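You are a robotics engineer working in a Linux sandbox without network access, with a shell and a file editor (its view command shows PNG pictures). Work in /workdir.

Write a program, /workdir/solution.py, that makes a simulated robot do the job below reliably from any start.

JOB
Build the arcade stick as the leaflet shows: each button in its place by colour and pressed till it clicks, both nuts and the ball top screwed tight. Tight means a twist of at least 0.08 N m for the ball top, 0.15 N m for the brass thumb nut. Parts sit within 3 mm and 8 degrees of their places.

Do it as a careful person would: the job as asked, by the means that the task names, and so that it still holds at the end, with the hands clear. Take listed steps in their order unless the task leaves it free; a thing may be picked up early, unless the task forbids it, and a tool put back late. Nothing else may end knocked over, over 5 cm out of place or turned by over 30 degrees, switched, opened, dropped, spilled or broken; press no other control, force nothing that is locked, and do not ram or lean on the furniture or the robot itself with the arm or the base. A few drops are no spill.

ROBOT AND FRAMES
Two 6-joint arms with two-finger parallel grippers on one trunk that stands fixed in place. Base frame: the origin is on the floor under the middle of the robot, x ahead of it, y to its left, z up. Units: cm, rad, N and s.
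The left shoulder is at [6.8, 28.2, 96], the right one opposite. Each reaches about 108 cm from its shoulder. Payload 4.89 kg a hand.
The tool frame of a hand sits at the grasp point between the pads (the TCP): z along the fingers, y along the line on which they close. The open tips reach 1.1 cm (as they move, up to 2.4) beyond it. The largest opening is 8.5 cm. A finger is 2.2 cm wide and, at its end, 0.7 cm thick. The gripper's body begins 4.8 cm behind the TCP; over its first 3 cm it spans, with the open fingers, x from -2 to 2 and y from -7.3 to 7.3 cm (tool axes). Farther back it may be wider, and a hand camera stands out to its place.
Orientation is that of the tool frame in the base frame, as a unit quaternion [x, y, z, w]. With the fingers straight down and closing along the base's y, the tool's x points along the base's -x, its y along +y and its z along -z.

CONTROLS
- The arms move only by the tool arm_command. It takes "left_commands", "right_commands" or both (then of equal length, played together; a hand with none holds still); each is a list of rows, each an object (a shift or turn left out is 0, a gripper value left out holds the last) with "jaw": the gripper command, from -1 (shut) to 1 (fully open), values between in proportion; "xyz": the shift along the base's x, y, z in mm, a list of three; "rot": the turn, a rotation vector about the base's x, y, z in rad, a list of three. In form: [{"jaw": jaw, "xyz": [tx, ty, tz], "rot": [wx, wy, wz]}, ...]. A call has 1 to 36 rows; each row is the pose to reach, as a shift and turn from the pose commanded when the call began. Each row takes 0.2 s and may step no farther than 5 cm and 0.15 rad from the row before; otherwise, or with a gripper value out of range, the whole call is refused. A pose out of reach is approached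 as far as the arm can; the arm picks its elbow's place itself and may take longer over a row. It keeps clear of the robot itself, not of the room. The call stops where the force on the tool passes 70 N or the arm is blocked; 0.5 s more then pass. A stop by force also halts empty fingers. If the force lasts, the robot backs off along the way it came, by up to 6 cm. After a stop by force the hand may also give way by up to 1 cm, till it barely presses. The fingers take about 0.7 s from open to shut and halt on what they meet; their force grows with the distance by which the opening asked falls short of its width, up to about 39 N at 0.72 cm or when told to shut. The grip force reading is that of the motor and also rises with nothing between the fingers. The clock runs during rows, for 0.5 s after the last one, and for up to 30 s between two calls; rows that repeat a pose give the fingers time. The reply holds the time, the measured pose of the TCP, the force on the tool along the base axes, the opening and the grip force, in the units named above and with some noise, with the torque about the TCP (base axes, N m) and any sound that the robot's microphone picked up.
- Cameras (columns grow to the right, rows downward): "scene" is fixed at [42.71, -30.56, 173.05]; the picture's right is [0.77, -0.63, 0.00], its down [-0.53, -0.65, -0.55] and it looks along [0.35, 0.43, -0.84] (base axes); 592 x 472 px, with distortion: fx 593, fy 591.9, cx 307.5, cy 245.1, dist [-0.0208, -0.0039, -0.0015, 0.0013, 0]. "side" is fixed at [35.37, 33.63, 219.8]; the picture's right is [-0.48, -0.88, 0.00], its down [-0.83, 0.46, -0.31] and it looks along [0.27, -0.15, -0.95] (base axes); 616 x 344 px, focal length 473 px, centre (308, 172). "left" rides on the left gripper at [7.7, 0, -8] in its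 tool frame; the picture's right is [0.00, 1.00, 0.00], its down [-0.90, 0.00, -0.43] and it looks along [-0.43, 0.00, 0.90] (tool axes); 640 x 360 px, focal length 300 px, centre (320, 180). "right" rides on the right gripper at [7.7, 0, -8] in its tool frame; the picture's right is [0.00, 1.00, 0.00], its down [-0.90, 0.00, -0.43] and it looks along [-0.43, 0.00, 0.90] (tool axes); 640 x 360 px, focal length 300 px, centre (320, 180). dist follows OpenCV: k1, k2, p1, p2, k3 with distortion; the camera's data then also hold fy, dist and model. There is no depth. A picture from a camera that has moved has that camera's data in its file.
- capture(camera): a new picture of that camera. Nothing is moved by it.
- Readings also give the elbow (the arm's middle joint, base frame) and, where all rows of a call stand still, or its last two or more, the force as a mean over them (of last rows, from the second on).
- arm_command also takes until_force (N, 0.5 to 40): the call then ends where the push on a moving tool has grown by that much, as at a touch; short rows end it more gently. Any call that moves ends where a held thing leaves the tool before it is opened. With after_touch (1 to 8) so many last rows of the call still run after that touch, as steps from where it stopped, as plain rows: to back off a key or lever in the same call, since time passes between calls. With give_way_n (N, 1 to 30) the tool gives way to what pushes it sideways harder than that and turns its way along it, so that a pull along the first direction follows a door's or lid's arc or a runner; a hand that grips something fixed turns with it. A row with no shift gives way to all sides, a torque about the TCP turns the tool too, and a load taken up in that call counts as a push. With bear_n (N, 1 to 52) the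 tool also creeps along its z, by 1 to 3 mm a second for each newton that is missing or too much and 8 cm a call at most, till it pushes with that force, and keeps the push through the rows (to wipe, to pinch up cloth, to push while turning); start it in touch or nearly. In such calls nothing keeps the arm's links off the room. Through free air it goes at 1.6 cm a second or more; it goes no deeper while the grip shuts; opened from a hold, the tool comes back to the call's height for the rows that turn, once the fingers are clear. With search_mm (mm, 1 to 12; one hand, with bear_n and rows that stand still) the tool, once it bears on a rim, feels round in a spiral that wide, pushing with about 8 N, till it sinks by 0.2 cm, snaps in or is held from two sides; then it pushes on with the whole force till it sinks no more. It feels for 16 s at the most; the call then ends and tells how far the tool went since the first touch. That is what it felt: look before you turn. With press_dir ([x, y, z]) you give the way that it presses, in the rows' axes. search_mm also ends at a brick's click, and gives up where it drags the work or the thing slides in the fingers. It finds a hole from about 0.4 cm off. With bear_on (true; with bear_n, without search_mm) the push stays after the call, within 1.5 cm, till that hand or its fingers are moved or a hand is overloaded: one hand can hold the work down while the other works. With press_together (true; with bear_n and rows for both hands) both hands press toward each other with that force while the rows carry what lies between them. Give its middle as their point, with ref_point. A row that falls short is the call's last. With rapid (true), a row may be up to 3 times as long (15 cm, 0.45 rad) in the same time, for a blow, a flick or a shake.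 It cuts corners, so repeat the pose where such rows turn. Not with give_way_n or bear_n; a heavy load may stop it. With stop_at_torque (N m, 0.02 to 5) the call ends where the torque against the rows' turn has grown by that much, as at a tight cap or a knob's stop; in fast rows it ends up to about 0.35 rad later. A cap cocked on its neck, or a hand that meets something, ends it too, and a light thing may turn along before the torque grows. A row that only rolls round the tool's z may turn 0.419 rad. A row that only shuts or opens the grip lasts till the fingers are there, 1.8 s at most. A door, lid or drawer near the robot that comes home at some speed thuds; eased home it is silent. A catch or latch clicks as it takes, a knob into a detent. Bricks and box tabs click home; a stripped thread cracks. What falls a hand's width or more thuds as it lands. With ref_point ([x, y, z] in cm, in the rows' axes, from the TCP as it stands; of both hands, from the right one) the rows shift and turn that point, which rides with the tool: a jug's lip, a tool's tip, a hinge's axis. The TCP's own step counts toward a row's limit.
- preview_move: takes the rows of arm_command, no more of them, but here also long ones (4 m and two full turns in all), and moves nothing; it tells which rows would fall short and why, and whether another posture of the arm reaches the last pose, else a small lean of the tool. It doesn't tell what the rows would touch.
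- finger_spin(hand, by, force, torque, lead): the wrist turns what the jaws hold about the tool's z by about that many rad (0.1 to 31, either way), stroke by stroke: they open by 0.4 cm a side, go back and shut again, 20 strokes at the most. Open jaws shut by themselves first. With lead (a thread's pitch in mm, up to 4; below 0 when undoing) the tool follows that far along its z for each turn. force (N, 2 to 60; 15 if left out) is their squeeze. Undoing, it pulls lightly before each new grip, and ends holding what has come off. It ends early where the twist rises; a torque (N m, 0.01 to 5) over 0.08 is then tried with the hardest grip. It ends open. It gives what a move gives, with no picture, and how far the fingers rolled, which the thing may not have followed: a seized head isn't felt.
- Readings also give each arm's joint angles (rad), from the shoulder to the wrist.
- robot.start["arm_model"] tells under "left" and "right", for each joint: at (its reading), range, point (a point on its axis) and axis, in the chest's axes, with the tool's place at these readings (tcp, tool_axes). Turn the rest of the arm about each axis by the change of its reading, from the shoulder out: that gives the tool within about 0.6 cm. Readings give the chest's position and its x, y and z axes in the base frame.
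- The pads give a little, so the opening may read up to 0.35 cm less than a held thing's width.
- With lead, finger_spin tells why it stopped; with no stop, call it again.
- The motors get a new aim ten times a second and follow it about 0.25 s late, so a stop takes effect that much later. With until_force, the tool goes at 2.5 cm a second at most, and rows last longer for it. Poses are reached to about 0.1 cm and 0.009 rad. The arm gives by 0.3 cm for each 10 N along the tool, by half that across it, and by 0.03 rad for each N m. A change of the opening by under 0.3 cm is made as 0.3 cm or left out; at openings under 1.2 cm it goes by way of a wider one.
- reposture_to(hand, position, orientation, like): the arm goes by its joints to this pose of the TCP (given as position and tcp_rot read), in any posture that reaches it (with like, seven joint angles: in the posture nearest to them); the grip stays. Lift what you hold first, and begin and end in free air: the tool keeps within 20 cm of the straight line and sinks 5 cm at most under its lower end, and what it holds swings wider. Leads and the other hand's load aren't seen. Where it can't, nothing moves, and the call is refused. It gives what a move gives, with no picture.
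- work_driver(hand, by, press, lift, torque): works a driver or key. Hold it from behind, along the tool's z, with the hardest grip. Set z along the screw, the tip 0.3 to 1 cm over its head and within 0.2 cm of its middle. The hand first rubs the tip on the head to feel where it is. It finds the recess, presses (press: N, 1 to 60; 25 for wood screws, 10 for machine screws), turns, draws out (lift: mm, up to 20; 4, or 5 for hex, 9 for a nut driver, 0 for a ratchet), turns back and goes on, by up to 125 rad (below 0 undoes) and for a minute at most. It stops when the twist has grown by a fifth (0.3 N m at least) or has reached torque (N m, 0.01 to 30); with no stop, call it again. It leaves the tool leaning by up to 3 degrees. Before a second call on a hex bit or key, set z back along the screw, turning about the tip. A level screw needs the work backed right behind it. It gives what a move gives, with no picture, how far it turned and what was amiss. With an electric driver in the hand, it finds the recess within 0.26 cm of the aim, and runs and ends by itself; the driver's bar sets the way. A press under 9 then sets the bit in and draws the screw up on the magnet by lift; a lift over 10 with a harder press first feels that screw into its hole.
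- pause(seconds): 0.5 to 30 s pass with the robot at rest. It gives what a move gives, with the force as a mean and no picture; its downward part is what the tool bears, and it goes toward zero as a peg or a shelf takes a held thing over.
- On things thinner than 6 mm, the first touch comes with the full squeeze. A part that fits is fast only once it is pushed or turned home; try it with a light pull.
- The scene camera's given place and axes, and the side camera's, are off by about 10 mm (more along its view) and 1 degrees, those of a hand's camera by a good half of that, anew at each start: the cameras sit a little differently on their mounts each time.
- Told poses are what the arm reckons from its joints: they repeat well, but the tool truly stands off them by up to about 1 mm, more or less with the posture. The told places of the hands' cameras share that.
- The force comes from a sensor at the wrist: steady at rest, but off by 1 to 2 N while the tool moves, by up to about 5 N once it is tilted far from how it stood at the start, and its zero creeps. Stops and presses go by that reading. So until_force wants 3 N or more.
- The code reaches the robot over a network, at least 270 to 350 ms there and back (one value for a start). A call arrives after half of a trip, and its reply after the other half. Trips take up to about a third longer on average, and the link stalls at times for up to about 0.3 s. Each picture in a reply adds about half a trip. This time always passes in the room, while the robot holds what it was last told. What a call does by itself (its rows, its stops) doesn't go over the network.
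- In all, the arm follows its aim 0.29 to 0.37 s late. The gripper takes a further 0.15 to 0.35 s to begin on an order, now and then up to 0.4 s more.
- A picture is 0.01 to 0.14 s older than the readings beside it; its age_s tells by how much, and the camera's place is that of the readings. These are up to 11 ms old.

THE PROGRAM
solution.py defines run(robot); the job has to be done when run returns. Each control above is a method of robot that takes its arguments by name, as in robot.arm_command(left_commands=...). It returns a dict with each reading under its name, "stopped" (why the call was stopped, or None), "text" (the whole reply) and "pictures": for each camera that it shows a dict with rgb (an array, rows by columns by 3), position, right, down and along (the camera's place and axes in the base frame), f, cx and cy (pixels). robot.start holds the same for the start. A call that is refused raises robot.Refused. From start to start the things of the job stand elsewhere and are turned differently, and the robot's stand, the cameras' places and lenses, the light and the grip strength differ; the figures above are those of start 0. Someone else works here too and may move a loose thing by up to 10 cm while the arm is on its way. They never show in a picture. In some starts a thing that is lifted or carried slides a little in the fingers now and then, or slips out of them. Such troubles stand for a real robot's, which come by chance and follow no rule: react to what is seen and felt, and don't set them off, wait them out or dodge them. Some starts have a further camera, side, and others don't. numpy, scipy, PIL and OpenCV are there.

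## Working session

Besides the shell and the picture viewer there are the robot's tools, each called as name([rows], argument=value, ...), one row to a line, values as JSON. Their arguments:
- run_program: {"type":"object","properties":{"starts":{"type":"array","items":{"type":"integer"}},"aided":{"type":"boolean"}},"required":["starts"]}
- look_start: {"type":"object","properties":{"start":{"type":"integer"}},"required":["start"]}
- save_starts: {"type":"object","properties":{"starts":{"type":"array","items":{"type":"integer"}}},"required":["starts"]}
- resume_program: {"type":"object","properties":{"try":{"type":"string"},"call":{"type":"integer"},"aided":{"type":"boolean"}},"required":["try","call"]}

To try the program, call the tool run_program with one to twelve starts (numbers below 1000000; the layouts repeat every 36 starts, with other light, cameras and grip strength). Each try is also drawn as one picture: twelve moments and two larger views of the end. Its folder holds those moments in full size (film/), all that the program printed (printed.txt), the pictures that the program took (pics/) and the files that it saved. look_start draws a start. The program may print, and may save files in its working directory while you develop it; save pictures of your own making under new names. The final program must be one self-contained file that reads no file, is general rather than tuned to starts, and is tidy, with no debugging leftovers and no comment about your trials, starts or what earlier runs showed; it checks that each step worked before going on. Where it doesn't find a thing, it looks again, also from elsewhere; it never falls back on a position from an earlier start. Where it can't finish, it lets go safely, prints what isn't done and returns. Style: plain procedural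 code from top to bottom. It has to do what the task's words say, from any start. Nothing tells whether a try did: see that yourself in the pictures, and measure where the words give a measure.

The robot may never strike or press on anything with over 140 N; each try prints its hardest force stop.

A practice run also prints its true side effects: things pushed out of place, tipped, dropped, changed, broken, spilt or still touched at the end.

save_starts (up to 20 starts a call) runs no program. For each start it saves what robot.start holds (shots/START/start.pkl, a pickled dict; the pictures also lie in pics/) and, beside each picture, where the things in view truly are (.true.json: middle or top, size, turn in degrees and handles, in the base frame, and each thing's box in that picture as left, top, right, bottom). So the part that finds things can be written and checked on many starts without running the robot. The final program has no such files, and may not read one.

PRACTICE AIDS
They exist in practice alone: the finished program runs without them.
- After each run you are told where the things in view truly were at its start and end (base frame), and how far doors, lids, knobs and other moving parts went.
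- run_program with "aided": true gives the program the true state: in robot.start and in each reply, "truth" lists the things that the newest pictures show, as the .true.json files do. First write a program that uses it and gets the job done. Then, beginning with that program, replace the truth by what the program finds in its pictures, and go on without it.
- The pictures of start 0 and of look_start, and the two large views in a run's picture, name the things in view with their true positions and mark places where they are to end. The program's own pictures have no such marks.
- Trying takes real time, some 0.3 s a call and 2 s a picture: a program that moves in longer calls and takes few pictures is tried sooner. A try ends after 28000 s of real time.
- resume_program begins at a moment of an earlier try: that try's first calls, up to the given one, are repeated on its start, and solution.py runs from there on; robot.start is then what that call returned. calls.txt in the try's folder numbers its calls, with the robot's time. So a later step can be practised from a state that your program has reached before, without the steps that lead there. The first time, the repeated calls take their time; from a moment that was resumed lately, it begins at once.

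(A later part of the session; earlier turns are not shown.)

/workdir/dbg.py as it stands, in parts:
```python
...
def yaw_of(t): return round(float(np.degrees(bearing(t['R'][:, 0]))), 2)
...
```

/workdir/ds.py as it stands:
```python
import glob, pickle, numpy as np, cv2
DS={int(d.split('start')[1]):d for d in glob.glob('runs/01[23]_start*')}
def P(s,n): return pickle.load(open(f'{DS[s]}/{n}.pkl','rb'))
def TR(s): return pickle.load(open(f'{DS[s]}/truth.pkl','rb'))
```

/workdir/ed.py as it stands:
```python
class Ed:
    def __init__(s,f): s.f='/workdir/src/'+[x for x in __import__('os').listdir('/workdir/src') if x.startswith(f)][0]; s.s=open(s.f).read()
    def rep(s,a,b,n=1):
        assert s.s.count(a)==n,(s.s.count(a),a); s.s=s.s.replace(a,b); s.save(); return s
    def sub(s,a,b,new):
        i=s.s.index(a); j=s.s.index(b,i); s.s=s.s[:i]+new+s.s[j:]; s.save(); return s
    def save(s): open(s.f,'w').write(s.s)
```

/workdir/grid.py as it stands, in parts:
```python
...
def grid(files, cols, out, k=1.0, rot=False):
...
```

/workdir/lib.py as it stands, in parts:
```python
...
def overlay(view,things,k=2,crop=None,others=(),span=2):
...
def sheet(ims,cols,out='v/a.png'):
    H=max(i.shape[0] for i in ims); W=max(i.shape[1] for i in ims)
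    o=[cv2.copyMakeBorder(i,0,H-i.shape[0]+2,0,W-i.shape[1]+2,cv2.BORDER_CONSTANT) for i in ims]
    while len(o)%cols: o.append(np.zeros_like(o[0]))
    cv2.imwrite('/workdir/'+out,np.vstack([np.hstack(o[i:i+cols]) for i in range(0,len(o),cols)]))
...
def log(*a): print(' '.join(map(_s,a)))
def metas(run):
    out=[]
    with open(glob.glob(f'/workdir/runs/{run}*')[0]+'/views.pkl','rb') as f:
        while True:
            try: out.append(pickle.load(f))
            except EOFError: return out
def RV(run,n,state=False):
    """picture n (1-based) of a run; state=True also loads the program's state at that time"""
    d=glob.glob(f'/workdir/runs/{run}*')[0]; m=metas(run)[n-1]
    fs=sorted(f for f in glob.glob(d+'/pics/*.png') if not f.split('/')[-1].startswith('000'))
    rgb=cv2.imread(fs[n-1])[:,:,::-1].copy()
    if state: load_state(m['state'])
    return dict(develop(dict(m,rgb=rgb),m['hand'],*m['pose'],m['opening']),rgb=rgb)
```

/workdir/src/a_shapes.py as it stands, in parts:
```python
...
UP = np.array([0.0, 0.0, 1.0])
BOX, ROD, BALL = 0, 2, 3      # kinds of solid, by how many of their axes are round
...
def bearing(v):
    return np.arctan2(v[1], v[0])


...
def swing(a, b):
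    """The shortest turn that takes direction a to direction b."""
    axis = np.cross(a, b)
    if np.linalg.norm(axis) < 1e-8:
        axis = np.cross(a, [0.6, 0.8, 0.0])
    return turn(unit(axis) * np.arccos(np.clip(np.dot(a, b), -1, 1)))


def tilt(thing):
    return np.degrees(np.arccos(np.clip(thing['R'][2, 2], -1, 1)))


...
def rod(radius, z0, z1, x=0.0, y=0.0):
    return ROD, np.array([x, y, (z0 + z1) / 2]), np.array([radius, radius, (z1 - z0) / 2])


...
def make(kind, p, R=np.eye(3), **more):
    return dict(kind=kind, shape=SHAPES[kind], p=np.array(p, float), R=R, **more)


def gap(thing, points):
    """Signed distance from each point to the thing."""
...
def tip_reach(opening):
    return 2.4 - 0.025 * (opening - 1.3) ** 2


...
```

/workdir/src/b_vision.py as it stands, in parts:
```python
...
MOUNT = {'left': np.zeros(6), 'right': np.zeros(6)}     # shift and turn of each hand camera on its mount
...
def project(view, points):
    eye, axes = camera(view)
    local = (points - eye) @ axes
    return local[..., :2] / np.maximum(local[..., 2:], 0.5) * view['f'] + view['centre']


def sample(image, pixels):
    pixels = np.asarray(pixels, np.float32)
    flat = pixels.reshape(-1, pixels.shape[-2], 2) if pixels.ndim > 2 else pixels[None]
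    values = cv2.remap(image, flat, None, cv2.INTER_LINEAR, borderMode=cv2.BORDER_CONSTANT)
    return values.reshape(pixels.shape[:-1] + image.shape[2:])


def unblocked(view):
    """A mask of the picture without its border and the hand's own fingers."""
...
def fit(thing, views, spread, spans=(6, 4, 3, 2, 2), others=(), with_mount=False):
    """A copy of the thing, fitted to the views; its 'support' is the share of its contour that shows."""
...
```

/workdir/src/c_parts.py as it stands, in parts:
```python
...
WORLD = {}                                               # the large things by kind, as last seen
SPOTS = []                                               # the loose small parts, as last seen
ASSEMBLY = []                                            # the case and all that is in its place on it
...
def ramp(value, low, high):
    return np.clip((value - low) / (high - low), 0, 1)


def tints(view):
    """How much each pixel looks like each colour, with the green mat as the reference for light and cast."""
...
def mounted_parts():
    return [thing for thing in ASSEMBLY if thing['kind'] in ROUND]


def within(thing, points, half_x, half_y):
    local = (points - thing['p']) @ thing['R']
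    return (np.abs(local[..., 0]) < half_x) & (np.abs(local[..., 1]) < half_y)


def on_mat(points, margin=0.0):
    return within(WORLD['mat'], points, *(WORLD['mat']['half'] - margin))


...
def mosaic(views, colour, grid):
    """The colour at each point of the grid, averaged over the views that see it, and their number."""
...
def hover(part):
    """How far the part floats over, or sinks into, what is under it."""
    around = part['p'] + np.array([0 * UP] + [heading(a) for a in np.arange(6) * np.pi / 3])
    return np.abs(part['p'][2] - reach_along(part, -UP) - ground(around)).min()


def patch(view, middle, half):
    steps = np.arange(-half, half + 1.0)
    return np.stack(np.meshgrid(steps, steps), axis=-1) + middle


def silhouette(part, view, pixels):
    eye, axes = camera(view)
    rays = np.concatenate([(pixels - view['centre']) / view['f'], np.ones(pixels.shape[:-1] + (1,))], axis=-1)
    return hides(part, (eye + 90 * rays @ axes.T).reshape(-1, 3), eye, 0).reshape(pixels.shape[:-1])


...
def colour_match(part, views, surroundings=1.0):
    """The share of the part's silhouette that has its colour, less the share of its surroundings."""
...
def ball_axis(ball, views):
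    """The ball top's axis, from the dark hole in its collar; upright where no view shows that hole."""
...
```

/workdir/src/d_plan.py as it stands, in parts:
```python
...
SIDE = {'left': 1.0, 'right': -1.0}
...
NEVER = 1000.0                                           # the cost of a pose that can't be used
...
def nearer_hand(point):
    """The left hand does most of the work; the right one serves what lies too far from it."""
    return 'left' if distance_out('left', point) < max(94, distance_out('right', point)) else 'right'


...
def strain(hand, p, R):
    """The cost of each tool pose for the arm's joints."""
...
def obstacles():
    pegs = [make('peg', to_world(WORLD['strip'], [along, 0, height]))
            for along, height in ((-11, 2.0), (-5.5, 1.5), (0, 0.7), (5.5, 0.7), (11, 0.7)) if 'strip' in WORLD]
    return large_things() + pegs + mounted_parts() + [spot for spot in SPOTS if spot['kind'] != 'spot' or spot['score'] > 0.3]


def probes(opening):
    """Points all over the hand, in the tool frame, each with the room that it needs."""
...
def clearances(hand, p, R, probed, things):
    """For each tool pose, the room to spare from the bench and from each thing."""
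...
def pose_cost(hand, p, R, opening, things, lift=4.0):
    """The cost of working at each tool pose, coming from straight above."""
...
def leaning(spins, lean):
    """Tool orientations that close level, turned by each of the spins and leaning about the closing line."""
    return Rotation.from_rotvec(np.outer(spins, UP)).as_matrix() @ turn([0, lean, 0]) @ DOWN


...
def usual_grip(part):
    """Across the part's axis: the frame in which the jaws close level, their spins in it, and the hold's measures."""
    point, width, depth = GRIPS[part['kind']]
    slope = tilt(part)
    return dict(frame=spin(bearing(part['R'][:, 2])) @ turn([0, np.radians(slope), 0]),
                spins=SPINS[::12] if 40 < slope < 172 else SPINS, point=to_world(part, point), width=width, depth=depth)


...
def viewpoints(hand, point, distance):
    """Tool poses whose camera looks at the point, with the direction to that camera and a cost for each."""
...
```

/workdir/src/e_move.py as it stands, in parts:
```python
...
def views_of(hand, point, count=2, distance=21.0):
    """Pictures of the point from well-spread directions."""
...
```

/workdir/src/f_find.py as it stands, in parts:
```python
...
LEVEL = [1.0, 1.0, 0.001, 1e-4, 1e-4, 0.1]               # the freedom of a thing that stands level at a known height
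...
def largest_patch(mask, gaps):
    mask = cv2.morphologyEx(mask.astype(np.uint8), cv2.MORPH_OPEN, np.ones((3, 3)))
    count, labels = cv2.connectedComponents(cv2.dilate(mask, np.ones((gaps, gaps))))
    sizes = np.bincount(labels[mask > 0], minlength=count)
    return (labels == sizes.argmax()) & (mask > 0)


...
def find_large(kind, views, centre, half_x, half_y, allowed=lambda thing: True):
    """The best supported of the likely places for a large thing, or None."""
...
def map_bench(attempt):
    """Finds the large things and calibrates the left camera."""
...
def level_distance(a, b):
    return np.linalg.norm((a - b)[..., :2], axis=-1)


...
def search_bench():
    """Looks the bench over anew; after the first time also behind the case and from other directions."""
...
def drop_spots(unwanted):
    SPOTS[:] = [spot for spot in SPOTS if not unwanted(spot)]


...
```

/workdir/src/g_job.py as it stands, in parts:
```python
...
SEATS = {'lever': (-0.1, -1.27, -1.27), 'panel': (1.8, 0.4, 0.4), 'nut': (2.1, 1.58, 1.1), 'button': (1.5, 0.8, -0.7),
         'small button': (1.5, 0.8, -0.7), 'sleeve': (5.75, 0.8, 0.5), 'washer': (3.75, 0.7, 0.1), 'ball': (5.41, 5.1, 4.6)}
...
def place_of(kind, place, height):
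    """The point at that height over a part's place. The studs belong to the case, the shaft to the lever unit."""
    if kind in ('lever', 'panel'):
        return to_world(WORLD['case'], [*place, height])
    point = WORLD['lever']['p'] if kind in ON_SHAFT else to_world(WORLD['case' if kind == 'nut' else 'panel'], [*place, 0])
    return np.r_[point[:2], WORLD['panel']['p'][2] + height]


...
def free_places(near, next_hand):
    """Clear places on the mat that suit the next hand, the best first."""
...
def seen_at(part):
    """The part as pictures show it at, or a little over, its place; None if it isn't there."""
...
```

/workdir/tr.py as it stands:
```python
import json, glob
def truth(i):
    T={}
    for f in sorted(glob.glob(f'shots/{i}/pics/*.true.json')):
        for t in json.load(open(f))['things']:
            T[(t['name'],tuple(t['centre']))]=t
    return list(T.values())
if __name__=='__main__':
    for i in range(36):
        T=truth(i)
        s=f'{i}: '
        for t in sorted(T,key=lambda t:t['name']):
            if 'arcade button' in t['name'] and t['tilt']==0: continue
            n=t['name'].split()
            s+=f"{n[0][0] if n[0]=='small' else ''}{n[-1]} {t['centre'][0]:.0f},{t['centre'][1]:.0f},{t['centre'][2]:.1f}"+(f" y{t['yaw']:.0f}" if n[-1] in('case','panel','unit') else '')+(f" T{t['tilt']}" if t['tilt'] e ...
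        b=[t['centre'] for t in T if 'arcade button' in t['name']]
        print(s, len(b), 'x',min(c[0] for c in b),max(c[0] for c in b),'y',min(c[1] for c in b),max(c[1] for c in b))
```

```bash
cd /workdir && sed -n '/red ball/,$p' runs/018_start61/log.txt | grep -v -E "^spots|^False|stops so far|in hand|aim miss|  base|identify (black|orange|yellow|teal|purple|grey|white)" | cut -c1-150 | head -90; grep -E "TROUBLE" runs/018_start61/log.txt runs/018_start69/log.txt
```

```text
== the red ball at (-7.8, -0.6) left 1 try 0 call 422 t 1019.90 real 1626
  [pic 115 call 424]
  [pic 116 call 426]
  [pic 117 call 428]
  identify red [70.2  3.  77.3] ((ball 0 1.16))
  hole contrast 1.76 [ 0.42 -0.21 -0.88]
inspected red [70.2   3.25 77.3 ] (ball [70.22  3.25 77.29] 152 1.16 0.06)
rearrange ball 152 [80.66  0.27 83.07]
take right ball lean [ 42.    54.   108.18] cost 40.66 roll -21.63
  [pic 118 call 431]
  hover [-0.13  0.02 -0.  ] 0.66 0.63
  width 3.37 landing [ 0.01 -0.01  0.08]
  [pic 119 call 437]
  set down 0.43
  [pic 120 call 444]
  [pic 121 call 446]
  [pic 122 call 448]
  identify red [80.89  0.27 82.97] ((ball 0 1.22))
  hole contrast 0.79 [-0.74  0.56 -0.37]
inspected red [80.64  0.27 83.5 ] (ball [80.73  0.25 83.03] 112 1.22 0.02)
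rearrange ball 112 [80.66  0.27 83.07]
take left ball lean [  0.   0. 112.] cost 17.55 roll -17.07
  [pic 123 call 451]
  hover [ 0.    0.04 -0.  ] 0.49 0.85
  width 3.44 landing [0.05 0.02 0.06]
  [pic 124 call 456]
  set down -0.00
  [pic 125 call 462]
  [pic 126 call 464]
  [pic 127 call 466]
  identify red [80.73  0.36 82.97] ((ball 0 1.19))
  hole contrast 0.89 [-0.57  0.69 -0.44]
inspected red [80.73  0.36 83.06] (ball [80.72  0.32 83.03] 116 1.19 0.02)
rearrange ball 116 [80.66  0.27 83.07]
take left ball lean [  0.   0. 116.] cost 17.65 roll -15.45
  [pic 128 call 469]
  hover [-0.02  0.04 -0.  ] 0.65 0.85
  width 3.31 landing [-0.05 -0.05  0.06]
  [pic 129 call 474]
  set down -0.00
  [pic 130 call 480]
  [pic 131 call 482]
  [pic 132 call 484]
  identify red [80.66  0.18 82.97] ((ball 0 1.15))
  hole contrast 0.85 [-0.26  0.86 -0.44]
inspected red [80.66  0.18 83.06] (ball [80.68  0.24 83.01] 116 1.15 0.00)
rearrange ball 116 [80.66  0.27 83.07]
take left ball lean [  0.   0. 116.] cost 17.75 roll -22.70
  [pic 133 call 487]
  hover [-0.02  0.09 -0.  ] 0.68 0.85
  width 3.47 landing [-0.08 -0.07  0.1 ]
  [pic 134 call 492]
  set down -0.06
  [pic 135 call 498]
  [pic 136 call 500]
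  [pic 137 call 502]
  identify red [80.87  0.26 82.97] ((ball 0 1.20))
  hole contrast 1.09 [-0.23  0.8  -0.56]
inspected red [80.62  0.26 83.  ] (ball [80.68  0.23 82.98] 124 1.20 0.04)
rearrange ball 124 [80.66  0.27 83.07]
take left ball lean [  0.   0. 124.] cost 18.73 roll -23.36
  [pic 138 call 505]
  hover [ 0.01  0.07 -0.  ] 0.67 0.86
  width 3.47 landing [0.01 0.03 0.11]
  [pic 139 call 510]
  set down -0.08
  [pic 140 call 516]
  [pic 141 call 518]
  [pic 142 call 520]
  identify red [80.71  0.29 82.97] ((ball 0 1.20))
  hole contrast 1.15 [-0.17  0.81 -0.56]
inspected red [80.71  0.29 82.99] (ball [80.7   0.24 82.98] 124 1.20 0.03)
rearrange ball 124 [80.66  0.27 83.07]
take left ball lean [  0.   0. 124.] cost 18.66 roll -13.21
  [pic 143 call 523]
  hover [-0.01  0.1  -0.  ] 0.71 0.85
  width 3.37 landing [0.07 0.08 0.12]
  [pic 144 call 528]
  set down -0.08
  [pic 145 call 534]
  [pic 146 call 536]
  [pic 147 call 538]
  identify red [80.68  0.28 82.97] ((ball 0 1.24))
  hole contrast 1.12 [-0.23  0.8  -0.56]
inspected red [80.68  0.28 82.98] (ball [80.67  0.21 82.99] 124 1.24 0.03)
rearrange ball 124 [80.66  0.27 83.07]
take left ball lean [  0.   0. 124.] cost 18.65 roll -23.34
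  [pic 148 call 541]
  hover [ 0.01  0.06 -0.  ] 0.67 0.86
  width 3.47 landing [-0.02  0.02  0.1 ]
runs/018_start61/log.txt:TROUBLE the small button is not where it was
runs/018_start61/log.txt:TROUBLE the small button is not seen down in its place
runs/018_start61/log.txt:TROUBLE the red ball could not be stood upright
runs/018_start61/log.txt:TROUBLE the red ball could not be stood upright
runs/018_start61/log.txt:TROUBLE the red ball could not be stood upright
runs/018_start61/log.txt:TROUBLE the ball did not go into its place
runs/018_start61/log.txt:TROUBLE the red ball could not be stood upright
runs/018_start69/log.txt:TROUBLE the sleeve can not be reached
```

```bash
cd /workdir && cat t7.py | head -30; grep -n -B16 -A3 "TROUBLE" runs/018_start61/log.txt | grep -v -E "spots|False|identify (black|orange|yellow|teal|purple|grey)" | head -48 | cut -c1-150; grep -n -B9 "TROUBLE" runs/018_start69/log.txt | cut -c1-150; grep -n -B6 "TROUBLE the button" runs/018_start37/log.txt | head -7 | cut -c1-150
```

```text
from lib import *
RV('017_start36',55,True)
print([t['kind'] for t in ASSEMBLY], list(WORLD))
AIM['left']=(np.array([60,20,100.]),DOWN)
def show(n,p,t0): print(n,round(p['cost'],2),p.get('hand'),p.get('lean'),'spinok',(p['spin_costs']<NEVER).sum() if 'hand' in p else '',round(time.time()-t0,2))
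SPOTS[:]=[]
for kind,ax,pos in(('button',[0,0,1],[80,-8]),('button',[.99,0,.1],[89.7,-28.8]),('button',[.3,0,.95],[80,-26]),('nut',[0,0,-1],[65,7]),('nut',[0,1,0],[65,7]),('nut',[0,.89,.45],[65,7]),('sleeve',[0,1,0],[63,7]),('ball',[0,0,-1],[74.5,18]),('ball',[0,.4,-.9],[74.5,18]),('ball',[1,0,0],[74.5,18])):
    part=make(kind,[*pos,0],swing(UP,unit(ax)),colour='x'); part['p'][2]=ground(part['p'])+reach_along(part,-UP)
    for k in range(4):
        t0=time.time(); pl=plan_rearranging(part,'left'); show(f'{" "*k*2}{kind} {tilt(part):.0f} {pl.get("goal")} {pl.get("width",0):.1f}',pl,t0)
        if pl['cost']>=NEVER: break
        part=dict(part,p=pl['goal'],R=pl['set_R']@pl['pick_R'].T@part['R'])
        if tilt(part)<7: break
for kind,pos in(('sleeve',[70.6,32.9,77.7]),('washer',[68.9,23.5,77.9]),('ball',[68.9,18,78.35])):
    t0=time.time(); show(kind,plan_mounting(make(kind,pos),place_of(kind,SHAFT,SEATS[kind][1])),t0)
106-  width 2.72 landing [-0.03 -0.01  0.04]
107-  [pic 46 call 115]
108-  in hand [-0.03  0.    0.  ] [-0.   -0.18  0.  ] 0.49
109-  base [-0.04  0.02 -0.  ] -0.14 0.82
110-  aim miss [0.03 0.02 0.03] [ 0.2  -0.12  0.56]
111-  short -0.05 [ 0.02  0.02 -0.05] (0.20 1.10 -0.70)
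112-  press 25 touch 0.06 [-0.05  0.06 -0.08] True
113-== the white small button at (6.5, 5.5) left 12 try 0 call 123 t 298.60 real 450
114-  [pic 47 call 125]
115-  [pic 48 call 127]
116-  identify white [ 94.45 -31.    77.8 ] ((small button 0 1.08) (small button 13 0.96) (small button 14 0.90))
117-inspected white [ 94.45 -31.    77.8 ] (small button [ 94.41 -30.89  77.08] 0 1.08 0.03)
118-take right small button lean [ 11.89 -12.     0.  ] cost 0.53 roll -2.06
119-  [pic 49 call 129]
120-  hover [0.03 0.   0.  ] 0.02 0.00
122:TROUBLE the small button is not where it was
123-== the white small button at (6.5, 5.5) left 12 try 1 call 131 t 318.60 real 476
124-  [pic 50 call 134]
125-  seen [-0.01  0.    0.3 ] 0.19 0.55
127-  [pic 51 call 140]
128-  seen [-0.02 -0.    0.42] 0.11 0.30
130:TROUBLE the small button is not seen down in its place
131-== the white small button at (6.5, 5.5) left 12 try 2 call 142 t 346.00 real 521
132-  [pic 52 call 144]
133-  seen [-0.02  0.    0.42] 0.14 0.30
--
440-  set down -0.08
441-  [pic 145 call 534]
442-  [pic 146 call 536]
443-  [pic 147 call 538]
444-  identify red [80.68  0.28 82.97] ((ball 0 1.24))
445-  hole contrast 1.12 [-0.23  0.8  -0.56]
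446-inspected red [80.68  0.28 82.98] (ball [80.67  0.21 82.99] 124 1.24 0.03)
447-rearrange ball 124 [80.66  0.27 83.07]
448-take left ball lean [  0.   0. 124.] cost 18.65 roll -23.34
449-  [pic 148 call 541]
450-  hover [ 0.01  0.06 -0.  ] 0.67 0.86
451-  width 3.47 landing [-0.02  0.02  0.1 ]
452-  [pic 149 call 546]
453-  in hand [-0.03  0.01  0.06] [ 0.   -0.14  0.  ] 0.68
454-  set down -0.08
456:TROUBLE the red ball could not be stood upright
457-== the red ball at (-7.8, -0.6) left 1 try 1 call 552 t 1353.60 real 2053
458-  [pic 150 call 554]
459-  [pic 151 call 556]
--
544-  set down -0.09
545-  [pic 182 call 665]
353-  identify black [49.6 48.5 77. ] ((sleeve 0 0.41) (sleeve 89 0.32) (sleeve 91 0.32))
354-  identify grey [50.6  46.25 76.4 ] ((washer 0 0.21))
355-inspected black [47.35 44.25 77.  ] None
356-  [pic 124 call 435]
357-  [pic 125 call 437]
358-  identify black [69.6 -2.  77.6] ((sleeve 88 0.42) (sleeve 91 0.41) (sleeve 0 0.32))
359-  identify black [74.1 -4.5 77.6] ((sleeve 90 0.78) (sleeve 90 0.77) (sleeve 89 0.27))
360-inspected black [74.85 -4.75 77.6 ] (sleeve [74.91 -3.49 76.22] 90 0.78 0.01)
361-False
362:TROUBLE the sleeve can not be reached
382-  ! 335 (stops so far: 1, the hardest at 70 N)
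383-  ! 336 (stops so far: 1, the hardest at 70 N)
384-  [pic 102 call 337]
385-  identify teal [ 92.65 -15.    76.5 ] ((button 17 1.27) (button 13 1.08) (button 0 0.98))
386-inspected teal [ 92.9 -15.   76.5] (button [ 92.62 -14.73  76.83] 17 1.27 0.03)
387-False
388:TROUBLE the button can not be reached
```

```bash
cd /workdir && cat > t8.py <<'E'
from lib import *
v=RV('018_start37',103,True)
part=[s for s in SPOTS if s['colour']=='teal' and s['kind']=='button'][0]
print(part['p'],part['R'][:,2],WORLD['mat'],WORLD['leaflet']['p'],WORLD['leaflet']['shape'])
print([(s['colour'],s['kind'],s['p'].round(1)) for s in SPOTS if level_distance(s['p'],part['p'])<12])
print(free_places(part,'left'))
hold=usual_grip(part); things=[t for t in obstacles() if t is not part]
for hand in SIDE:
  for lean in np.radians([-30,-18,0,18,30]):
    R=hold['frame']@leaning(hold['spins'],lean); p=hold['point']-R[:,:,2]*(tip_reach(3.3)-.6)
    c=clearances(hand,p,R,probes(4.2),things)
    print(hand,np.degrees(lean),(strain(hand,p,R)<NEVER).sum(),(strain(hand,p+4*UP,R)<NEVER).sum(),(c.min(0)>-.3).sum(),c.max(1).round(1),(pose_cost(hand,p,R,4.2,things)<NEVER).sum())
sheet([overlay(RV('018_start37',n),[part],1) for n in (101,102)],2)
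E
python3 t8.py
```

```text
[ 92.62 -14.73  76.83] [ 0.28 -0.03  0.96] {'p': array([71.4, 25. , 75.6]), 'R': array([[ 0., -1.,  0.],
       [ 1.,  0.,  0.],
       [ 0.,  0.,  1.]]), 'half': array([46., 20.])} [ 88.98 -13.    75.  ] {'solid': [(0, array([ 3.  ,  1.25, 15.  ]), array([ 3.  ,  2.25, 17.  ]))], 'size': 60.0}
[('orange', 'spot', array([92.6, -4.5, 76.5])), ('teal', 'button', array([ 92.6, -14.7,  76.8]))]
[array([74.4, -5. , 75.6]), array([77.4, -0. , 75.6]), array([71.4, -9. , 75.6])]
left -29.999999999999996 0 0 0 [ 1.4 -1.   9.   9.   9. ] 0
left -18.0 0 0 0 [ 1.6 -2.1] 0
left 0.0 0 0 0 [ 1.8 -5.6] 0
left 18.0 0 0 0 [ 1.6 -2.4] 0
left 29.999999999999996 0 0 0 [ 1.5 -2.3  9.   9.   9. ] 0
right -29.999999999999996 8 8 0 [ 1.4 -0.6  9. ] 0
right -18.0 4 2 0 [ 1.6 -2.1] 0
right 0.0 0 0 0 [ 1.8 -5.6] 0
right 18.0 1 0 0 [ 1.6 -2.1] 0
right 29.999999999999996 5 5 0 [ 1.5 -2.   9. ] 0
```

View /workdir/v/a.png

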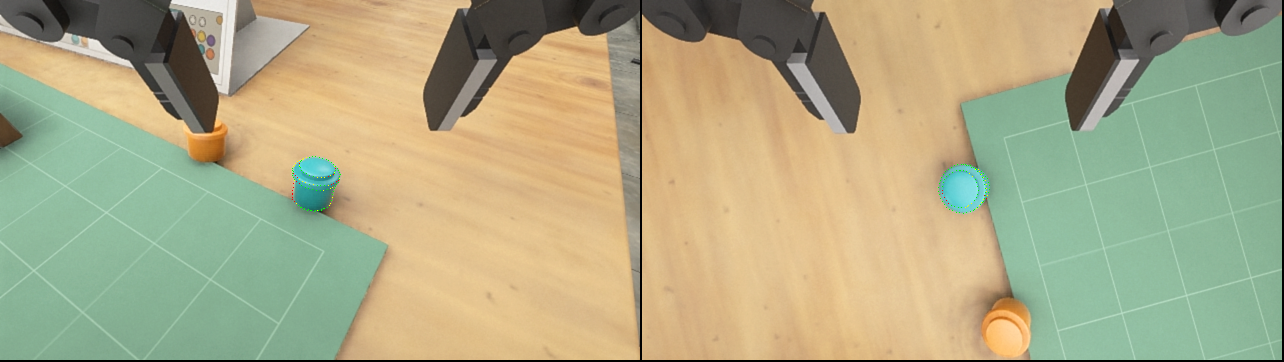

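```bash
cd /workdir && grep -H "^leaflet" runs/01[78]*/log.txt | cut -c6-80 | uniq; python3 -c "
from tr import *
print(sorted({t['name'] for i in range(36) for t in truth(i)}))
import numpy as np
for i in range(0,36,3):
    T=truth(i); c=[t for t in T if 'case' in t['name']][0]
    print(i,c['centre'],[(t['name'],np.round(np.array(t['centre'])-c['centre'],1).tolist(),t['size'],t['yaw'],t['tilt']) for t in T if 'leaf' in t['name'] or 'mat' in t['name']])
" | cut -c1-330; cat > t8.py <<'E'
from lib import *
ims=[]
for r in ('018_start37','018_start45','018_start39'):
  for n in (5,6,7):
    v=RV(r,n); ims.append(v['rgb'][::-1,::-1,::-1].copy())
sheet(ims,3)
E
python3 t8.py
```

```text
017_start36/log.txt:leaflet [104.85  -1.5   75.5 ] [107.85  41.    75.5 ]
017_start36/log.txt:leaflet [104.93  -4.    75.5 ] [107.93  40.5   75.5 ]
017_start58/log.txt:leaflet [ 98.15 -12.5   75.5 ] [101.15  21.5   75.5 ]
017_start58/log.txt:leaflet [ 98.38 -21.    75.5 ] [101.38  22.    75.5 ]
018_start37/log.txt:leaflet [98.35 -0.5  75.5 ] [101.35  42.    75.5 ]
018_start37/log.txt:leaflet [ 89.48 -12.5   75.5 ] [ 90.48 -10.    75.5 ]
018_start39/log.txt:leaflet [103.95  -7.    75.5 ] [106.95  36.    75.5 ]
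018_start39/log.txt:leaflet [103.89  -7.    75.5 ] [106.89  35.5   75.5 ]
018_start44/log.txt:leaflet [ 97.85 -14.5   75.5 ] [100.85  29.    75.5 ]
018_start44/log.txt:leaflet [ 97.88 -16.    75.5 ] [100.88  29.    75.5 ]
018_start45/log.txt:leaflet [100.65 -15.    75.5 ] [103.65  27.    75.5 ]
018_start45/log.txt:leaflet [100.65 -15.    75.5 ] [103.65  28.    75.5 ]
018_start45/log.txt:leaflet [100.65 -15.    75.5 ] [103.65  27.5   75.5 ]
018_start45/log.txt:leaflet [100.65 -15.    75.5 ] [103.65  27.    75.5 ]
018_start45/log.txt:leaflet [101.38 -15.5   75.5 ] [104.38  27.    75.5 ]
018_start61/log.txt:leaflet [101.05 -17.    75.5 ] [104.05  19.5   75.5 ]
018_start61/log.txt:leaflet [ 99.87 -25.    75.5 ] [102.87  19.    75.5 ]
018_start69/log.txt:leaflet [98.65 -2.5  75.5 ] [101.65  40.    75.5 ]
018_start69/log.txt:leaflet [99.01 -3.   75.5 ] [102.01  40.    75.5 ]
['arcade button', 'arcade stick case', 'ball top', 'button panel', 'dust washer', 'lever unit', 'shaft sleeve', 'small arcade button']
0 [86.4, 20.0, 78.9] []
3 [86.4, 5.0, 78.9] []
6 [71.4, 20.0, 78.9] []
9 [81.3, 11.9, 78.9] []
12 [71.4, 15.0, 78.9] []
15 [86.4, 15.0, 78.9] []
18 [81.1, 25.9, 78.9] []
21 [71.4, 5.0, 78.9] []
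24 [76.6, 11.2, 78.9] []
27 [76.4, 20.0, 78.9] []
30 [81.4, 20.0, 78.9] []
33 [81.4, 10.0, 78.9] []
```

View /workdir/v/a.png

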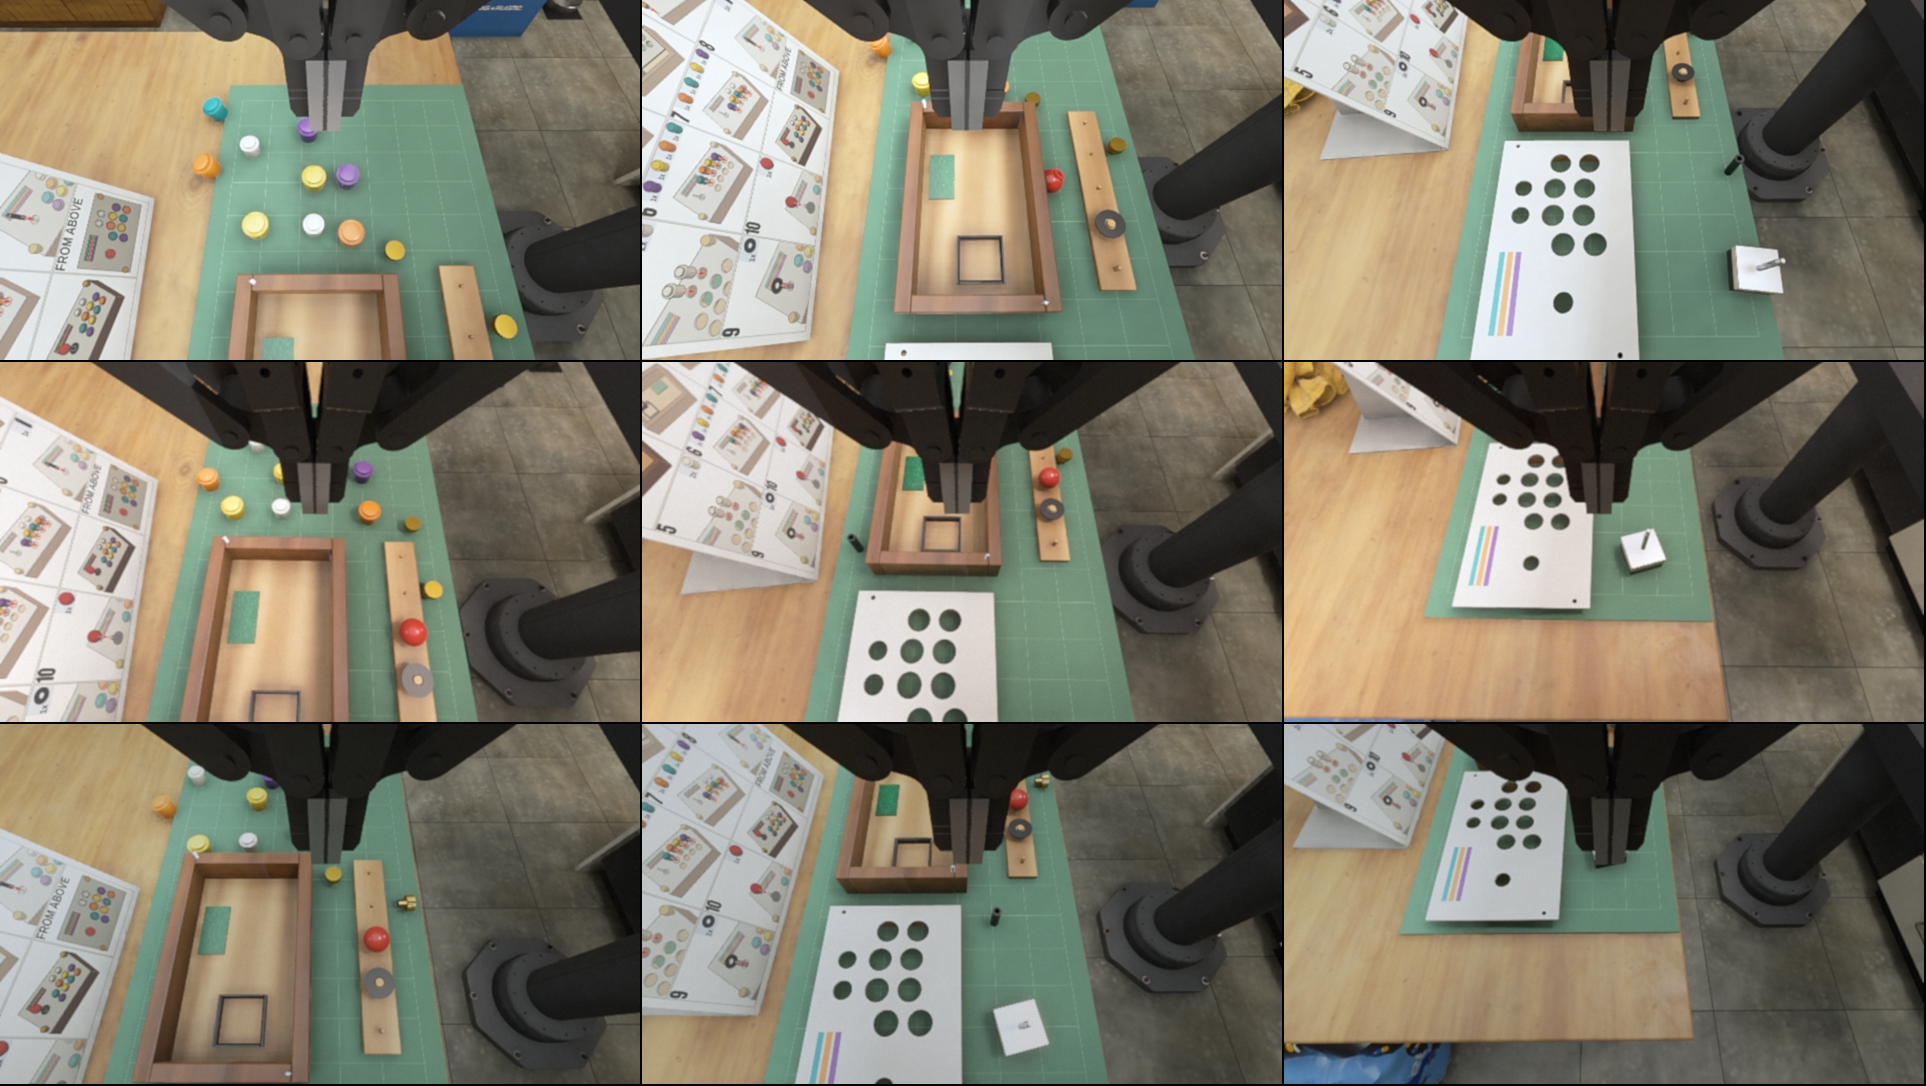

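```bash
cd /workdir && cp -r src src_bak1 && cat > e1.py <<'E'
from ed import Ed
b=Ed('b')
b.rep('''def scan(kind, views, centre, half_x, half_y, yaws, cell=0.25, count=1):
    """The places around the centre where the outline of the kind's top face best matches the views."""''',
'''def scan(kind, views, centre, half_x, half_y, yaws, cell=0.25, count=1, allowed=None):
    """The places around the centre where the outline of the kind's top face best matches the views."""''')
b.rep('''    found = []
    for _ in range(count):''','''    if allowed:
        best[~allowed(grid)] = -1
    found = []
    for _ in range(count):''')

c=Ed('c')
c.sub('def colour_match','def ball_axis','''def colour_match(part, views, surroundings=1.0):
    """The share of the part's silhouette that has its colour, less the share of its surroundings."""
    shares = []
    for view in views:
        window = patch(view, project(view, part['p']), 60)[::2, ::2]
        inside = silhouette(part, view, window).astype(np.float32)
        seen = sample(unblocked(view), window)
        rim = (cv2.dilate(inside, np.ones((5, 5))) - inside) * seen
        colour = sample(tints(view)[part['colour']], window)
        shares.append((colour * inside * seen).sum() / ((inside * seen).sum() + 5)
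                      - surroundings * (colour * rim).sum() / (rim.sum() + 5))
    return np.mean(shares)


def standing_out(part):
    """The piece of a mounted part that stands over the panel."""
    low = WORLD['panel']['p'][2] - part['p'][2]
    solid = [rod(half[0], max(centre[2] - half[2], low), centre[2] + half[2]) if k == ROD else (k, centre, half)
             for k, centre, half in part['shape']['solid'] if centre[2] + half[2] > low]
    return dict(part, shape=dict(part['shape'], solid=solid))


''')
c.rep('''    """The ball top's axis, from the dark hole in its collar; upright where no view shows that hole."""''',
      '''    """The ball top's axis, from the dark hole in its collar; None where no view shows that hole."""''')
c.rep("if contrast.max() > 0.4 else UP","if contrast.max() > 0.4 else None")
c.rep('''    """What the coloured spot is and how it lies, or None if nothing fits it."""''','''    """What the coloured spot most likely is and how it lies; its 'merit' tells how well that fits the views."""''')
c.rep('''        part['merit'] = part['support'] + 0.6 * colour_match(part, views) - 0.4 * max(hover(part) - 0.15 - 1.3 * raised, 0)
''','''        buried = max(-min(gap(thing, part['p']) for thing in others) + 0.25, 0) * (not raised)
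        part['merit'] = (part['support'] + 0.6 * colour_match(part, views) - buried
                         - 0.4 * max(hover(part) - 0.15 - 1.3 * raised, 0))
''')
c.rep('''    if part['kind'] == 'ball':
        part['R'] = swing(UP, ball_axis(part, views))
''','''    axis = ball_axis(part, views) if part['kind'] == 'ball' else None
    if axis is not None:
        part['R'] = swing(UP, axis)
''')

d=Ed('d')
d.rep('''    slope = tilt(part)
    return dict(frame''','''    slope = tilt(part)
    if part['kind'] == 'ball' and slope > 7:
        depth = 0.4
    return dict(frame''')
d.rep('def viewpoints(hand, point, distance):','def viewpoints(hand, point, distance, slant):')
d.rep('''0.12 * further + 1.6 * (1 - to_eye[:, 2])''','''0.12 * further + (3.0 if slant else 0.8) * (np.arccos(np.clip(to_eye[:, 2], -1, 1)) - slant) ** 2''')

e=Ed('e')
e.rep('''def views_of(hand, point, count=2, distance=21.0):
    """Pictures of the point from well-spread directions."""
    p, R, to_eye, cost = viewpoints(hand, point, distance)''','''def views_of(hand, point, count=2, distance=21.0, slant=0.0):
    """Pictures of the point from well-spread directions, by preference at that slant from the vertical."""
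    p, R, to_eye, cost = viewpoints(hand, point, distance, slant)''')

f=Ed('f')
f.sub("    white = mosaic(views, 'white', grid)[0] > 0.4","        low, high",'''    white = largest_patch(mosaic(views, 'white', grid)[0] > 0.4, 7)
    wide = np.flatnonzero(white.sum(1) > 40)
    if len(wide) > 4:
        points = grid[wide[0]:][:7][white[wide[0]:][:7]]
''')
f.sub('def find_large','    if kind == \'case\':','''def find_large(kind, views, centre, half_x, half_y, yaws=None, allowed=None):
    """The best supported of the likely places for a large thing."""
    if yaws is None:
        yaws = np.radians(np.arange(0, {'panel': 360, 'lever': 90}.get(kind, 180), 3))
    guesses = scan(kind, views, centre, half_x, half_y, yaws, 0.35, 8 if kind == 'strip' else 4, allowed)
''')
f.rep('''    fits = [fit(guess, views, LEVEL, others=others) for guess in guesses if allowed(guess)]
    best = max(fits, key=lambda thing: thing['support'], default=None)
''','''    fits = [fit(guess, views, LEVEL, others=others + mounted_parts()) for guess in guesses]
    best = max(fits, key=lambda thing: thing['support'])
''')
f.rep("best and (best['p'], yaw_of(best))","(best['p'], yaw_of(best))").rep("if best is None or best['support'] < 0.4","if best['support'] < 0.4")
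f.rep('''    for view in views:
        seen = scan('panel', [view], panel['p'], 3.5, 3.5, bearing(panel['R'][:, 0]) + np.radians(np.arange(-6, 7, 1.5)))[0]
        seen = fit(seen, [view], [1, 1, 1, 0.03, 0.03, 0.05], others=others)
''','''    yaws = bearing(panel['R'][:, 0]) + np.radians(np.arange(-6, 7, 1.5))
    for view in views:
        guesses = [scan('panel', [view], panel['p'] + height * UP, 4.5, 4.5, yaws)[0] for height in np.arange(-2.1, 2.2, 0.7)]
        seen = best_fit(guesses, [view], [1, 1, 1, 0.03, 0.03, 0.05], others=others)
''')
b.rep('''

# ---------------------------------------------------------------- finding the large things''','''

def best_fit(guesses, views, spread, **options):
    return max((fit(guess, views, spread, **options) for guess in guesses), key=lambda thing: thing['support'])


# ---------------------------------------------------------------- finding the large things''')
f.sub('def clear_of_large','def map_bench','')
f.rep('''    WORLD['lever'] = find_large('lever', left, middle + 3.2 * UP, 34, 56, clear_of_large)
    strip = WORLD['strip'] = find_large('strip', left, middle + UP, 34, 50, clear_of_large)
''','''
    def apart(grid):
        taken = within(WORLD['case'], grid, 15.5, 10.5) | within(WORLD['panel'], grid, 15.5, 10.5)
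        return on_mat(grid, -3) & ~taken & (mosaic(left, 'mat', grid)[0] < 0.4)

    WORLD['lever'] = find_large('lever', left, middle + 3.2 * UP, 34, 56, allowed=apart)
    strip = WORLD['strip'] = find_large('strip', left, middle + UP, 34, 50, allowed=lambda grid: apart(grid) & on_mat(grid, 1))
''')
f.rep('''    for again in (True, False):
        rejected = []''','''    for demand in (0.85, 0.65):
        rejected = []''')
f.rep('''            if part and part['kind'] == kind:
                return part
            rejected.append(dict(spot, colour=colour if part is None else None))
        if again:
            search_bench()
''','''            if part and part['kind'] == kind and part['merit'] > demand:
                return part
            if part and part['kind'] == kind:
                drop_spots(lambda old: old is part)
            rejected.append(dict(spot, colour=colour if part is None or part['kind'] == kind else None))
        if demand > 0.65:
            search_bench()
''')
f.rep('''    for part in sorted(here, key=lambda part: -part['merit']):
''','''    for part in sorted(here, key=lambda part: -part['merit']):
        if part['kind'] == spot['kind'] == 'ball' and tilt(part) < 1 and within(WORLD['panel'], part['p'], 14, 9):
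            part['R'] = spot['R']
''')
f.rep('''        found = find_large(kind, views, thing['p'], 13, 13) if not mounted_parts() else thing
''','''        yaws = bearing(thing['R'][:, 0]) + np.radians(np.arange(-45, 46, 3))
        found = find_large(kind, views, thing['p'], 13, 13, yaws if mounted_parts() else None)
''')
E
python3 e1.py && cat > t8.py <<'E'
from lib import *
for r in ('018_start37','018_start45','018_start39','018_start61','018_start69','018_start44','017_start58'):
    M=metas(r); n=[m['n'] for m in M if m['hand']=='left']
    k=next(m['n'] for m in M if b'lever' in m['state'] and b'strip' in m['state'])
    views=[RV(r,i) for i in range(k-13,k-5)]; cal=[RV(r,i) for i in range(k-5,k)]
    RV(r,k,True); old=dict(WORLD); m0=MOUNT['left'].copy(); MOUNT['left'][:]=0
    it=iter(views); overview=lambda s:views; it2=iter([cal[:3],cal[3:4],cal[4:]]); views_of=lambda *a:next(it2)
    import lib; lib.overview=overview; lib.views_of=views_of; lib.list_spots=lambda v:0
    ASSEMBLY[:]=[]; t0=time.time(); print(r); 
    try: map_bench(0)
    except Exception as ex: print('EX',ex)
    print(m0,time.time()-t0)
# first failing try of 45
views=[RV('018_start45',i) for i in range(1,9)]; cal=[RV('018_start45',i) for i in range(9,14)]; MOUNT['left'][:]=0
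it2=iter([cal[:3],cal[3:4],cal[4:]]); map_bench(0)
E
python3 t8.py | cut -c1-130
```

```text
018_start37
leaflet [98.35 -1.   75.5 ] [101.35  42.    75.5 ]
mount left [ 0.15 -0.08  0.49  0.5   0.22  0.35] [77.48 56.03 78.29] -89.94 0.92 5
leaflet [98.48 -1.5  75.5 ] [101.48  42.    75.5 ]
mat (71.40 25.00) (91.60 39.60) 90.00
large case ([76.52 25.01 80.8 ] -90.07) [0.75 0.56 0.48 0.44]
large lever ([53.83 60.2  78.8 ] 83.56) [0.76 0.18 0.17 0.15]
large strip ([59.02 22.97 76.6 ] 89.91) [0.76 0.64 0.61 0.59]
[ 0.15 -0.08  0.49  0.01  0.    0.01] 5.3907740116119385
018_start45
leaflet [100.65 -15.    75.5 ] [103.65  27.    75.5 ]
mount left [-0.18  0.51 -1.56  0.12 -0.06 -0.43] [82.38 42.84 78.18] -90.35 0.91 5
leaflet [101.38 -15.5   75.5 ] [104.38  27.5   75.5 ]
mat (76.20 12.00) (39.60 91.20) -0.00
large case ([81.27 11.87 80.8 ] -90.32) [0.77 0.58 0.51 0.43]
large lever ([66.11 48.45 78.8 ] 16.69) [0.74 0.2  0.19 0.17]
large strip ([63.68 10.02 76.6 ] 89.67) [0.67 0.6  0.57 0.56]
[-0.18  0.51 -1.56  0.   -0.   -0.01] 5.009018182754517
018_start39
leaflet [103.95  -7.5   75.5 ] [106.95  36.    75.5 ]
mount left [0.22 0.19 0.34 0.12 0.13 0.07] [87.39 35.94 78.17] -89.98 0.90 5
leaflet [103.89  -7.5   75.5 ] [106.89  35.5   75.5 ]
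mat (81.20 5.60) (90.40 39.20) 90.00
large case ([86.44  4.86 80.8 ] -89.88) [0.7  0.53 0.53 0.43]
large lever ([71.58 37.49 78.8 ] 13.27) [0.72 0.35 0.32 0.17]
large strip ([68.87  2.93 76.6 ] 90.04) [0.76 0.69 0.65 0.62]
[0.22 0.19 0.34 0.   0.   0.  ] 5.057927370071411
018_start61
leaflet [101.05 -17.    75.5 ] [104.05  19.5   75.5 ]
mount left [ 0.19 -0.17  0.75  0.07 -0.02 -0.28] [82.37 35.98 78.27] -90.04 0.95 5
leaflet [ 99.87 -25.    75.5 ] [102.87  19.    75.5 ]
mat (76.05 5.24) (38.99 91.36) 0.36
large case ([81.35  4.9  80.8 ] -89.93) [0.75 0.58 0.57 0.46]
large lever ([67.93 39.88 78.8 ] 55.93) [0.87 0.39 0.32 0.31]
large strip ([63.8   2.98 76.6 ] 89.99) [0.82 0.74 0.71 0.68]
[ 0.19 -0.17  0.75  0.   -0.   -0.  ] 5.311758041381836
018_start69
leaflet [98.65 -3.   75.5 ] [101.65  40.    75.5 ]
mount left [ 0.06  0.19 -0.45 -0.48  0.33 -0.55] [82.51 41.   78.34] -89.93 0.93 5
leaflet [99.01 -3.   75.5 ] [102.01  40.    75.5 ]
mat (76.60 10.20) (39.60 90.80) -0.00
large case ([81.66  9.92 80.8 ] -89.88) [0.79 0.58 0.52 0.43]
large lever ([63.85 54.85 78.8 ] 24.10) [0.8  0.35 0.3  0.27]
large strip ([64.07  7.99 76.6 ] 89.98) [0.78 0.71 0.68 0.63]
[ 0.06  0.19 -0.45 -0.01  0.01 -0.01] 5.145868539810181
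018_start44
leaflet [ 97.85 -15.5   75.5 ] [100.85  29.    75.5 ]
mount left [-0.61  0.26 -0.32  0.33  0.24  0.39] [77.38 41.01 78.22] -89.93 0.86 5
leaflet [ 97.88 -16.5   75.5 ] [100.88  29.    75.5 ]
mat (70.79 10.14) (39.22 91.62) 1.08
large case ([76.45  9.99 80.8 ] -89.99) [0.74 0.54 0.5  0.42]
large lever ([63.09 44.98 78.8 ] 50.46) [0.77 0.27 0.24 0.16]
large strip ([58.94  8.02 76.6 ] 90.03) [0.69 0.65 0.6  0.58]
[-0.61  0.26 -0.32  0.01  0.    0.01] 5.070913791656494
017_start58
leaflet [ 99.15 -12.5   75.5 ] [102.15  21.5   75.5 ]
mount left [ 0.24  0.01  0.03  0.33  0.32 -0.13] [82.38 35.98 78.23] -90.14 0.91 5
leaflet [ 98.88 -22.    75.5 ] [101.88  22.    75.5 ]
mat (76.20 4.60) (91.60 39.60) 90.00
large case ([78.79  3.9  80.8 ] 82.92) [0.76 0.61 0.51 0.48]
large lever ([62.5  38.48 78.8 ] 4.76) [0.7  0.34 0.26 0.14]
large strip ([63.82  3.   76.6 ] 89.79) [0.65 0.58 0.55 0.51]
[ 0.24  0.01  0.03  0.01  0.01 -0.  ] 5.159525394439697
leaflet [100.65 -15.    75.5 ] [103.65  27.    75.5 ]
mount left [-0.17  0.49 -1.56  0.09 -0.08 -0.45] [82.38 42.83 78.17] -90.32 0.92 5
leaflet [101.38 -15.5   75.5 ] [104.38  27.5   75.5 ]
mat (76.20 12.20) (39.60 90.80) -0.00
large case ([81.25 11.86 80.8 ] -90.34) [0.78 0.57 0.51 0.43]
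large lever ([66.11 48.44 78.8 ] 16.67) [0.74 0.19 0.18 0.17]
large strip ([63.69  9.99 76.6 ] 89.71) [0.66 0.62 0.56 0.55]
```

```bash
cd /workdir && cat > e2.py <<'E'
from ed import Ed
c=Ed('c')
c.rep('''            'grey': ramp(np.hypot''','''            'dark': ramp(level / np.percentile(level[::4, ::4], 85), 0.45, 0.3),
            'grey': ramp(np.hypot''')
g=Ed('g')
g.sub('def seen_at','# ------','''def seen_at(kind, colour, place):
    """The part as pictures show it at, or a little over, its place; None if it isn't there."""
    point = place_of(kind, place, SEATS[kind][2])
    views = views_of(nearer_hand(point), point, 2, 19.0, 0.6)
    guesses = [make(kind, point + over * UP, colour=colour) for over in (0.0, 0.4)]
    seen = best_fit(guesses, views, [0.15, 0.15, 0.2, 1e-4, 1e-4, 1e-4], others=ASSEMBLY)
    share = colour_match(dict(standing_out(seen), colour='dark' if kind in ('sleeve', 'washer') else colour), views, 0.0)
    log('  seen', seen['p'] - point, seen['support'], share)  #D
    if share < 0.55 or level_distance(seen['p'], point) > 0.45:
        return None
    if kind in ('sleeve', 'washer'):
        WORLD['lever'].update(fit(WORLD['lever'], views, [0.1, 0.1, 0.01, 1e-4, 1e-4, 1e-4], (4, 3, 2, 2), [WORLD['panel'], seen]))
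        log('  shaft', WORLD['lever']['p'] - point, WORLD['lever']['support'])  #D
    return seen


''')
E
python3 e2.py; cat > t8.py <<'E'
from lib import *
import lib,re
for r in ('017_start36','017_start58','018_start39','018_start44','018_start45','018_start61','018_start69'):
    L=open(f'runs/{r}/log.txt').read().split('\n'); done={}
    for i,l in enumerate(L):
        if l.startswith('== the'): step=re.match(r'== the (\w+) (.*) at (\(.*\))',l)
        if l.startswith('  seen') and step:
            colour,kind,place=step.group(1),step.group(2),eval(step.group(3))
            ns=[]
            for j in (i-1,i-2):
                m=re.match(r'  \[pic (\d+)',L[j])
                if m: ns.append(int(m.group(1)))
                else: break
            done[kind,place]=done.get((kind,place),0)+1
            if done[kind,place]>2: continue
            vs=[RV(r,n,True) for n in ns]; lib.views_of=lambda *a:vs
            print(r[4:],kind,ns,end=''); seen_at(kind,colour,place)
E
python3 t8.py | cut -c1-130
```

```text
start39 sleeve [97, 96]  seen [ 0.1  -0.05  0.02] 0.59 0.83
  shaft [ 0.03  0.05 -2.15] 0.25
start39 washer [104, 103]  seen [ 0.15 -0.16 -0.01] 0.82 0.94
  shaft [ 0.    0.06 -1.75] 0.18
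start39 washer [106, 105]  seen [ 0.14 -0.16  0.01] 0.80 0.93
  shaft [-0.01  0.1  -1.75] 0.37
start39 ball [115, 114]  seen [ 0.3  -0.12 -0.06] 0.53 0.87
start39 ball [117, 116]  seen [ 0.29 -0.13 -0.04] 0.61 0.87
start44 sleeve [98, 97]  seen [-0.01  0.13 -0.05] 0.64 0.72
  shaft [ 0.    0.   -2.13] 0.40
start44 sleeve [100, 99]  seen [ 0.    0.14 -0.07] 0.60 0.72
  shaft [ 0.    0.01 -2.13] 0.45
start45 sleeve [139, 138]  seen [-0.   -0.01  0.4 ] 0.11 0.13
start45 sleeve [145, 144]  seen [ 0.08 -0.08 -0.01] 0.71 0.62
  shaft [-0.02 -0.01 -2.19] 0.54
start45 washer [174, 173]  seen [0.02 0.01 0.47] 0.06 0.36
start45 washer [199, 198]  seen [ 0.03 -0.07  0.01] 0.08 0.26
start61 small button [50]  seen [ 0.01 -0.06  0.48] 0.10 0.00
start61 small button [51]  seen [-0.01  0.01  0.  ] 0.10 0.00
start61 sleeve [108, 107]  seen [ 0.03 -0.05 -0.01] 0.18 0.00
start61 washer [114, 113]  seen [ 0.   -0.12 -0.06] 0.18 0.23
start61 ball [151, 150]  seen [-0.04 -0.   -0.03] 0.37 0.74
start61 ball [188, 187]  seen [ 0.16 -0.07 -0.07] 0.46 0.75
start69 sleeve [127, 126]  seen [-0.12  0.09  0.37] 0.28 0.12
start69 sleeve [164, 163]  seen [-0.01 -0.03 -0.01] 0.65 0.74
  shaft [ 0.01 -0.05 -2.18] 0.55
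start69 washer [170, 169]  seen [-0.04 -0.05 -0.02] 0.87 0.93
  shaft [ 0.   -0.01 -1.78] 0.50
start69 ball [177, 176]  seen [ 0.02 -0.06 -0.06] 0.73 0.73
```

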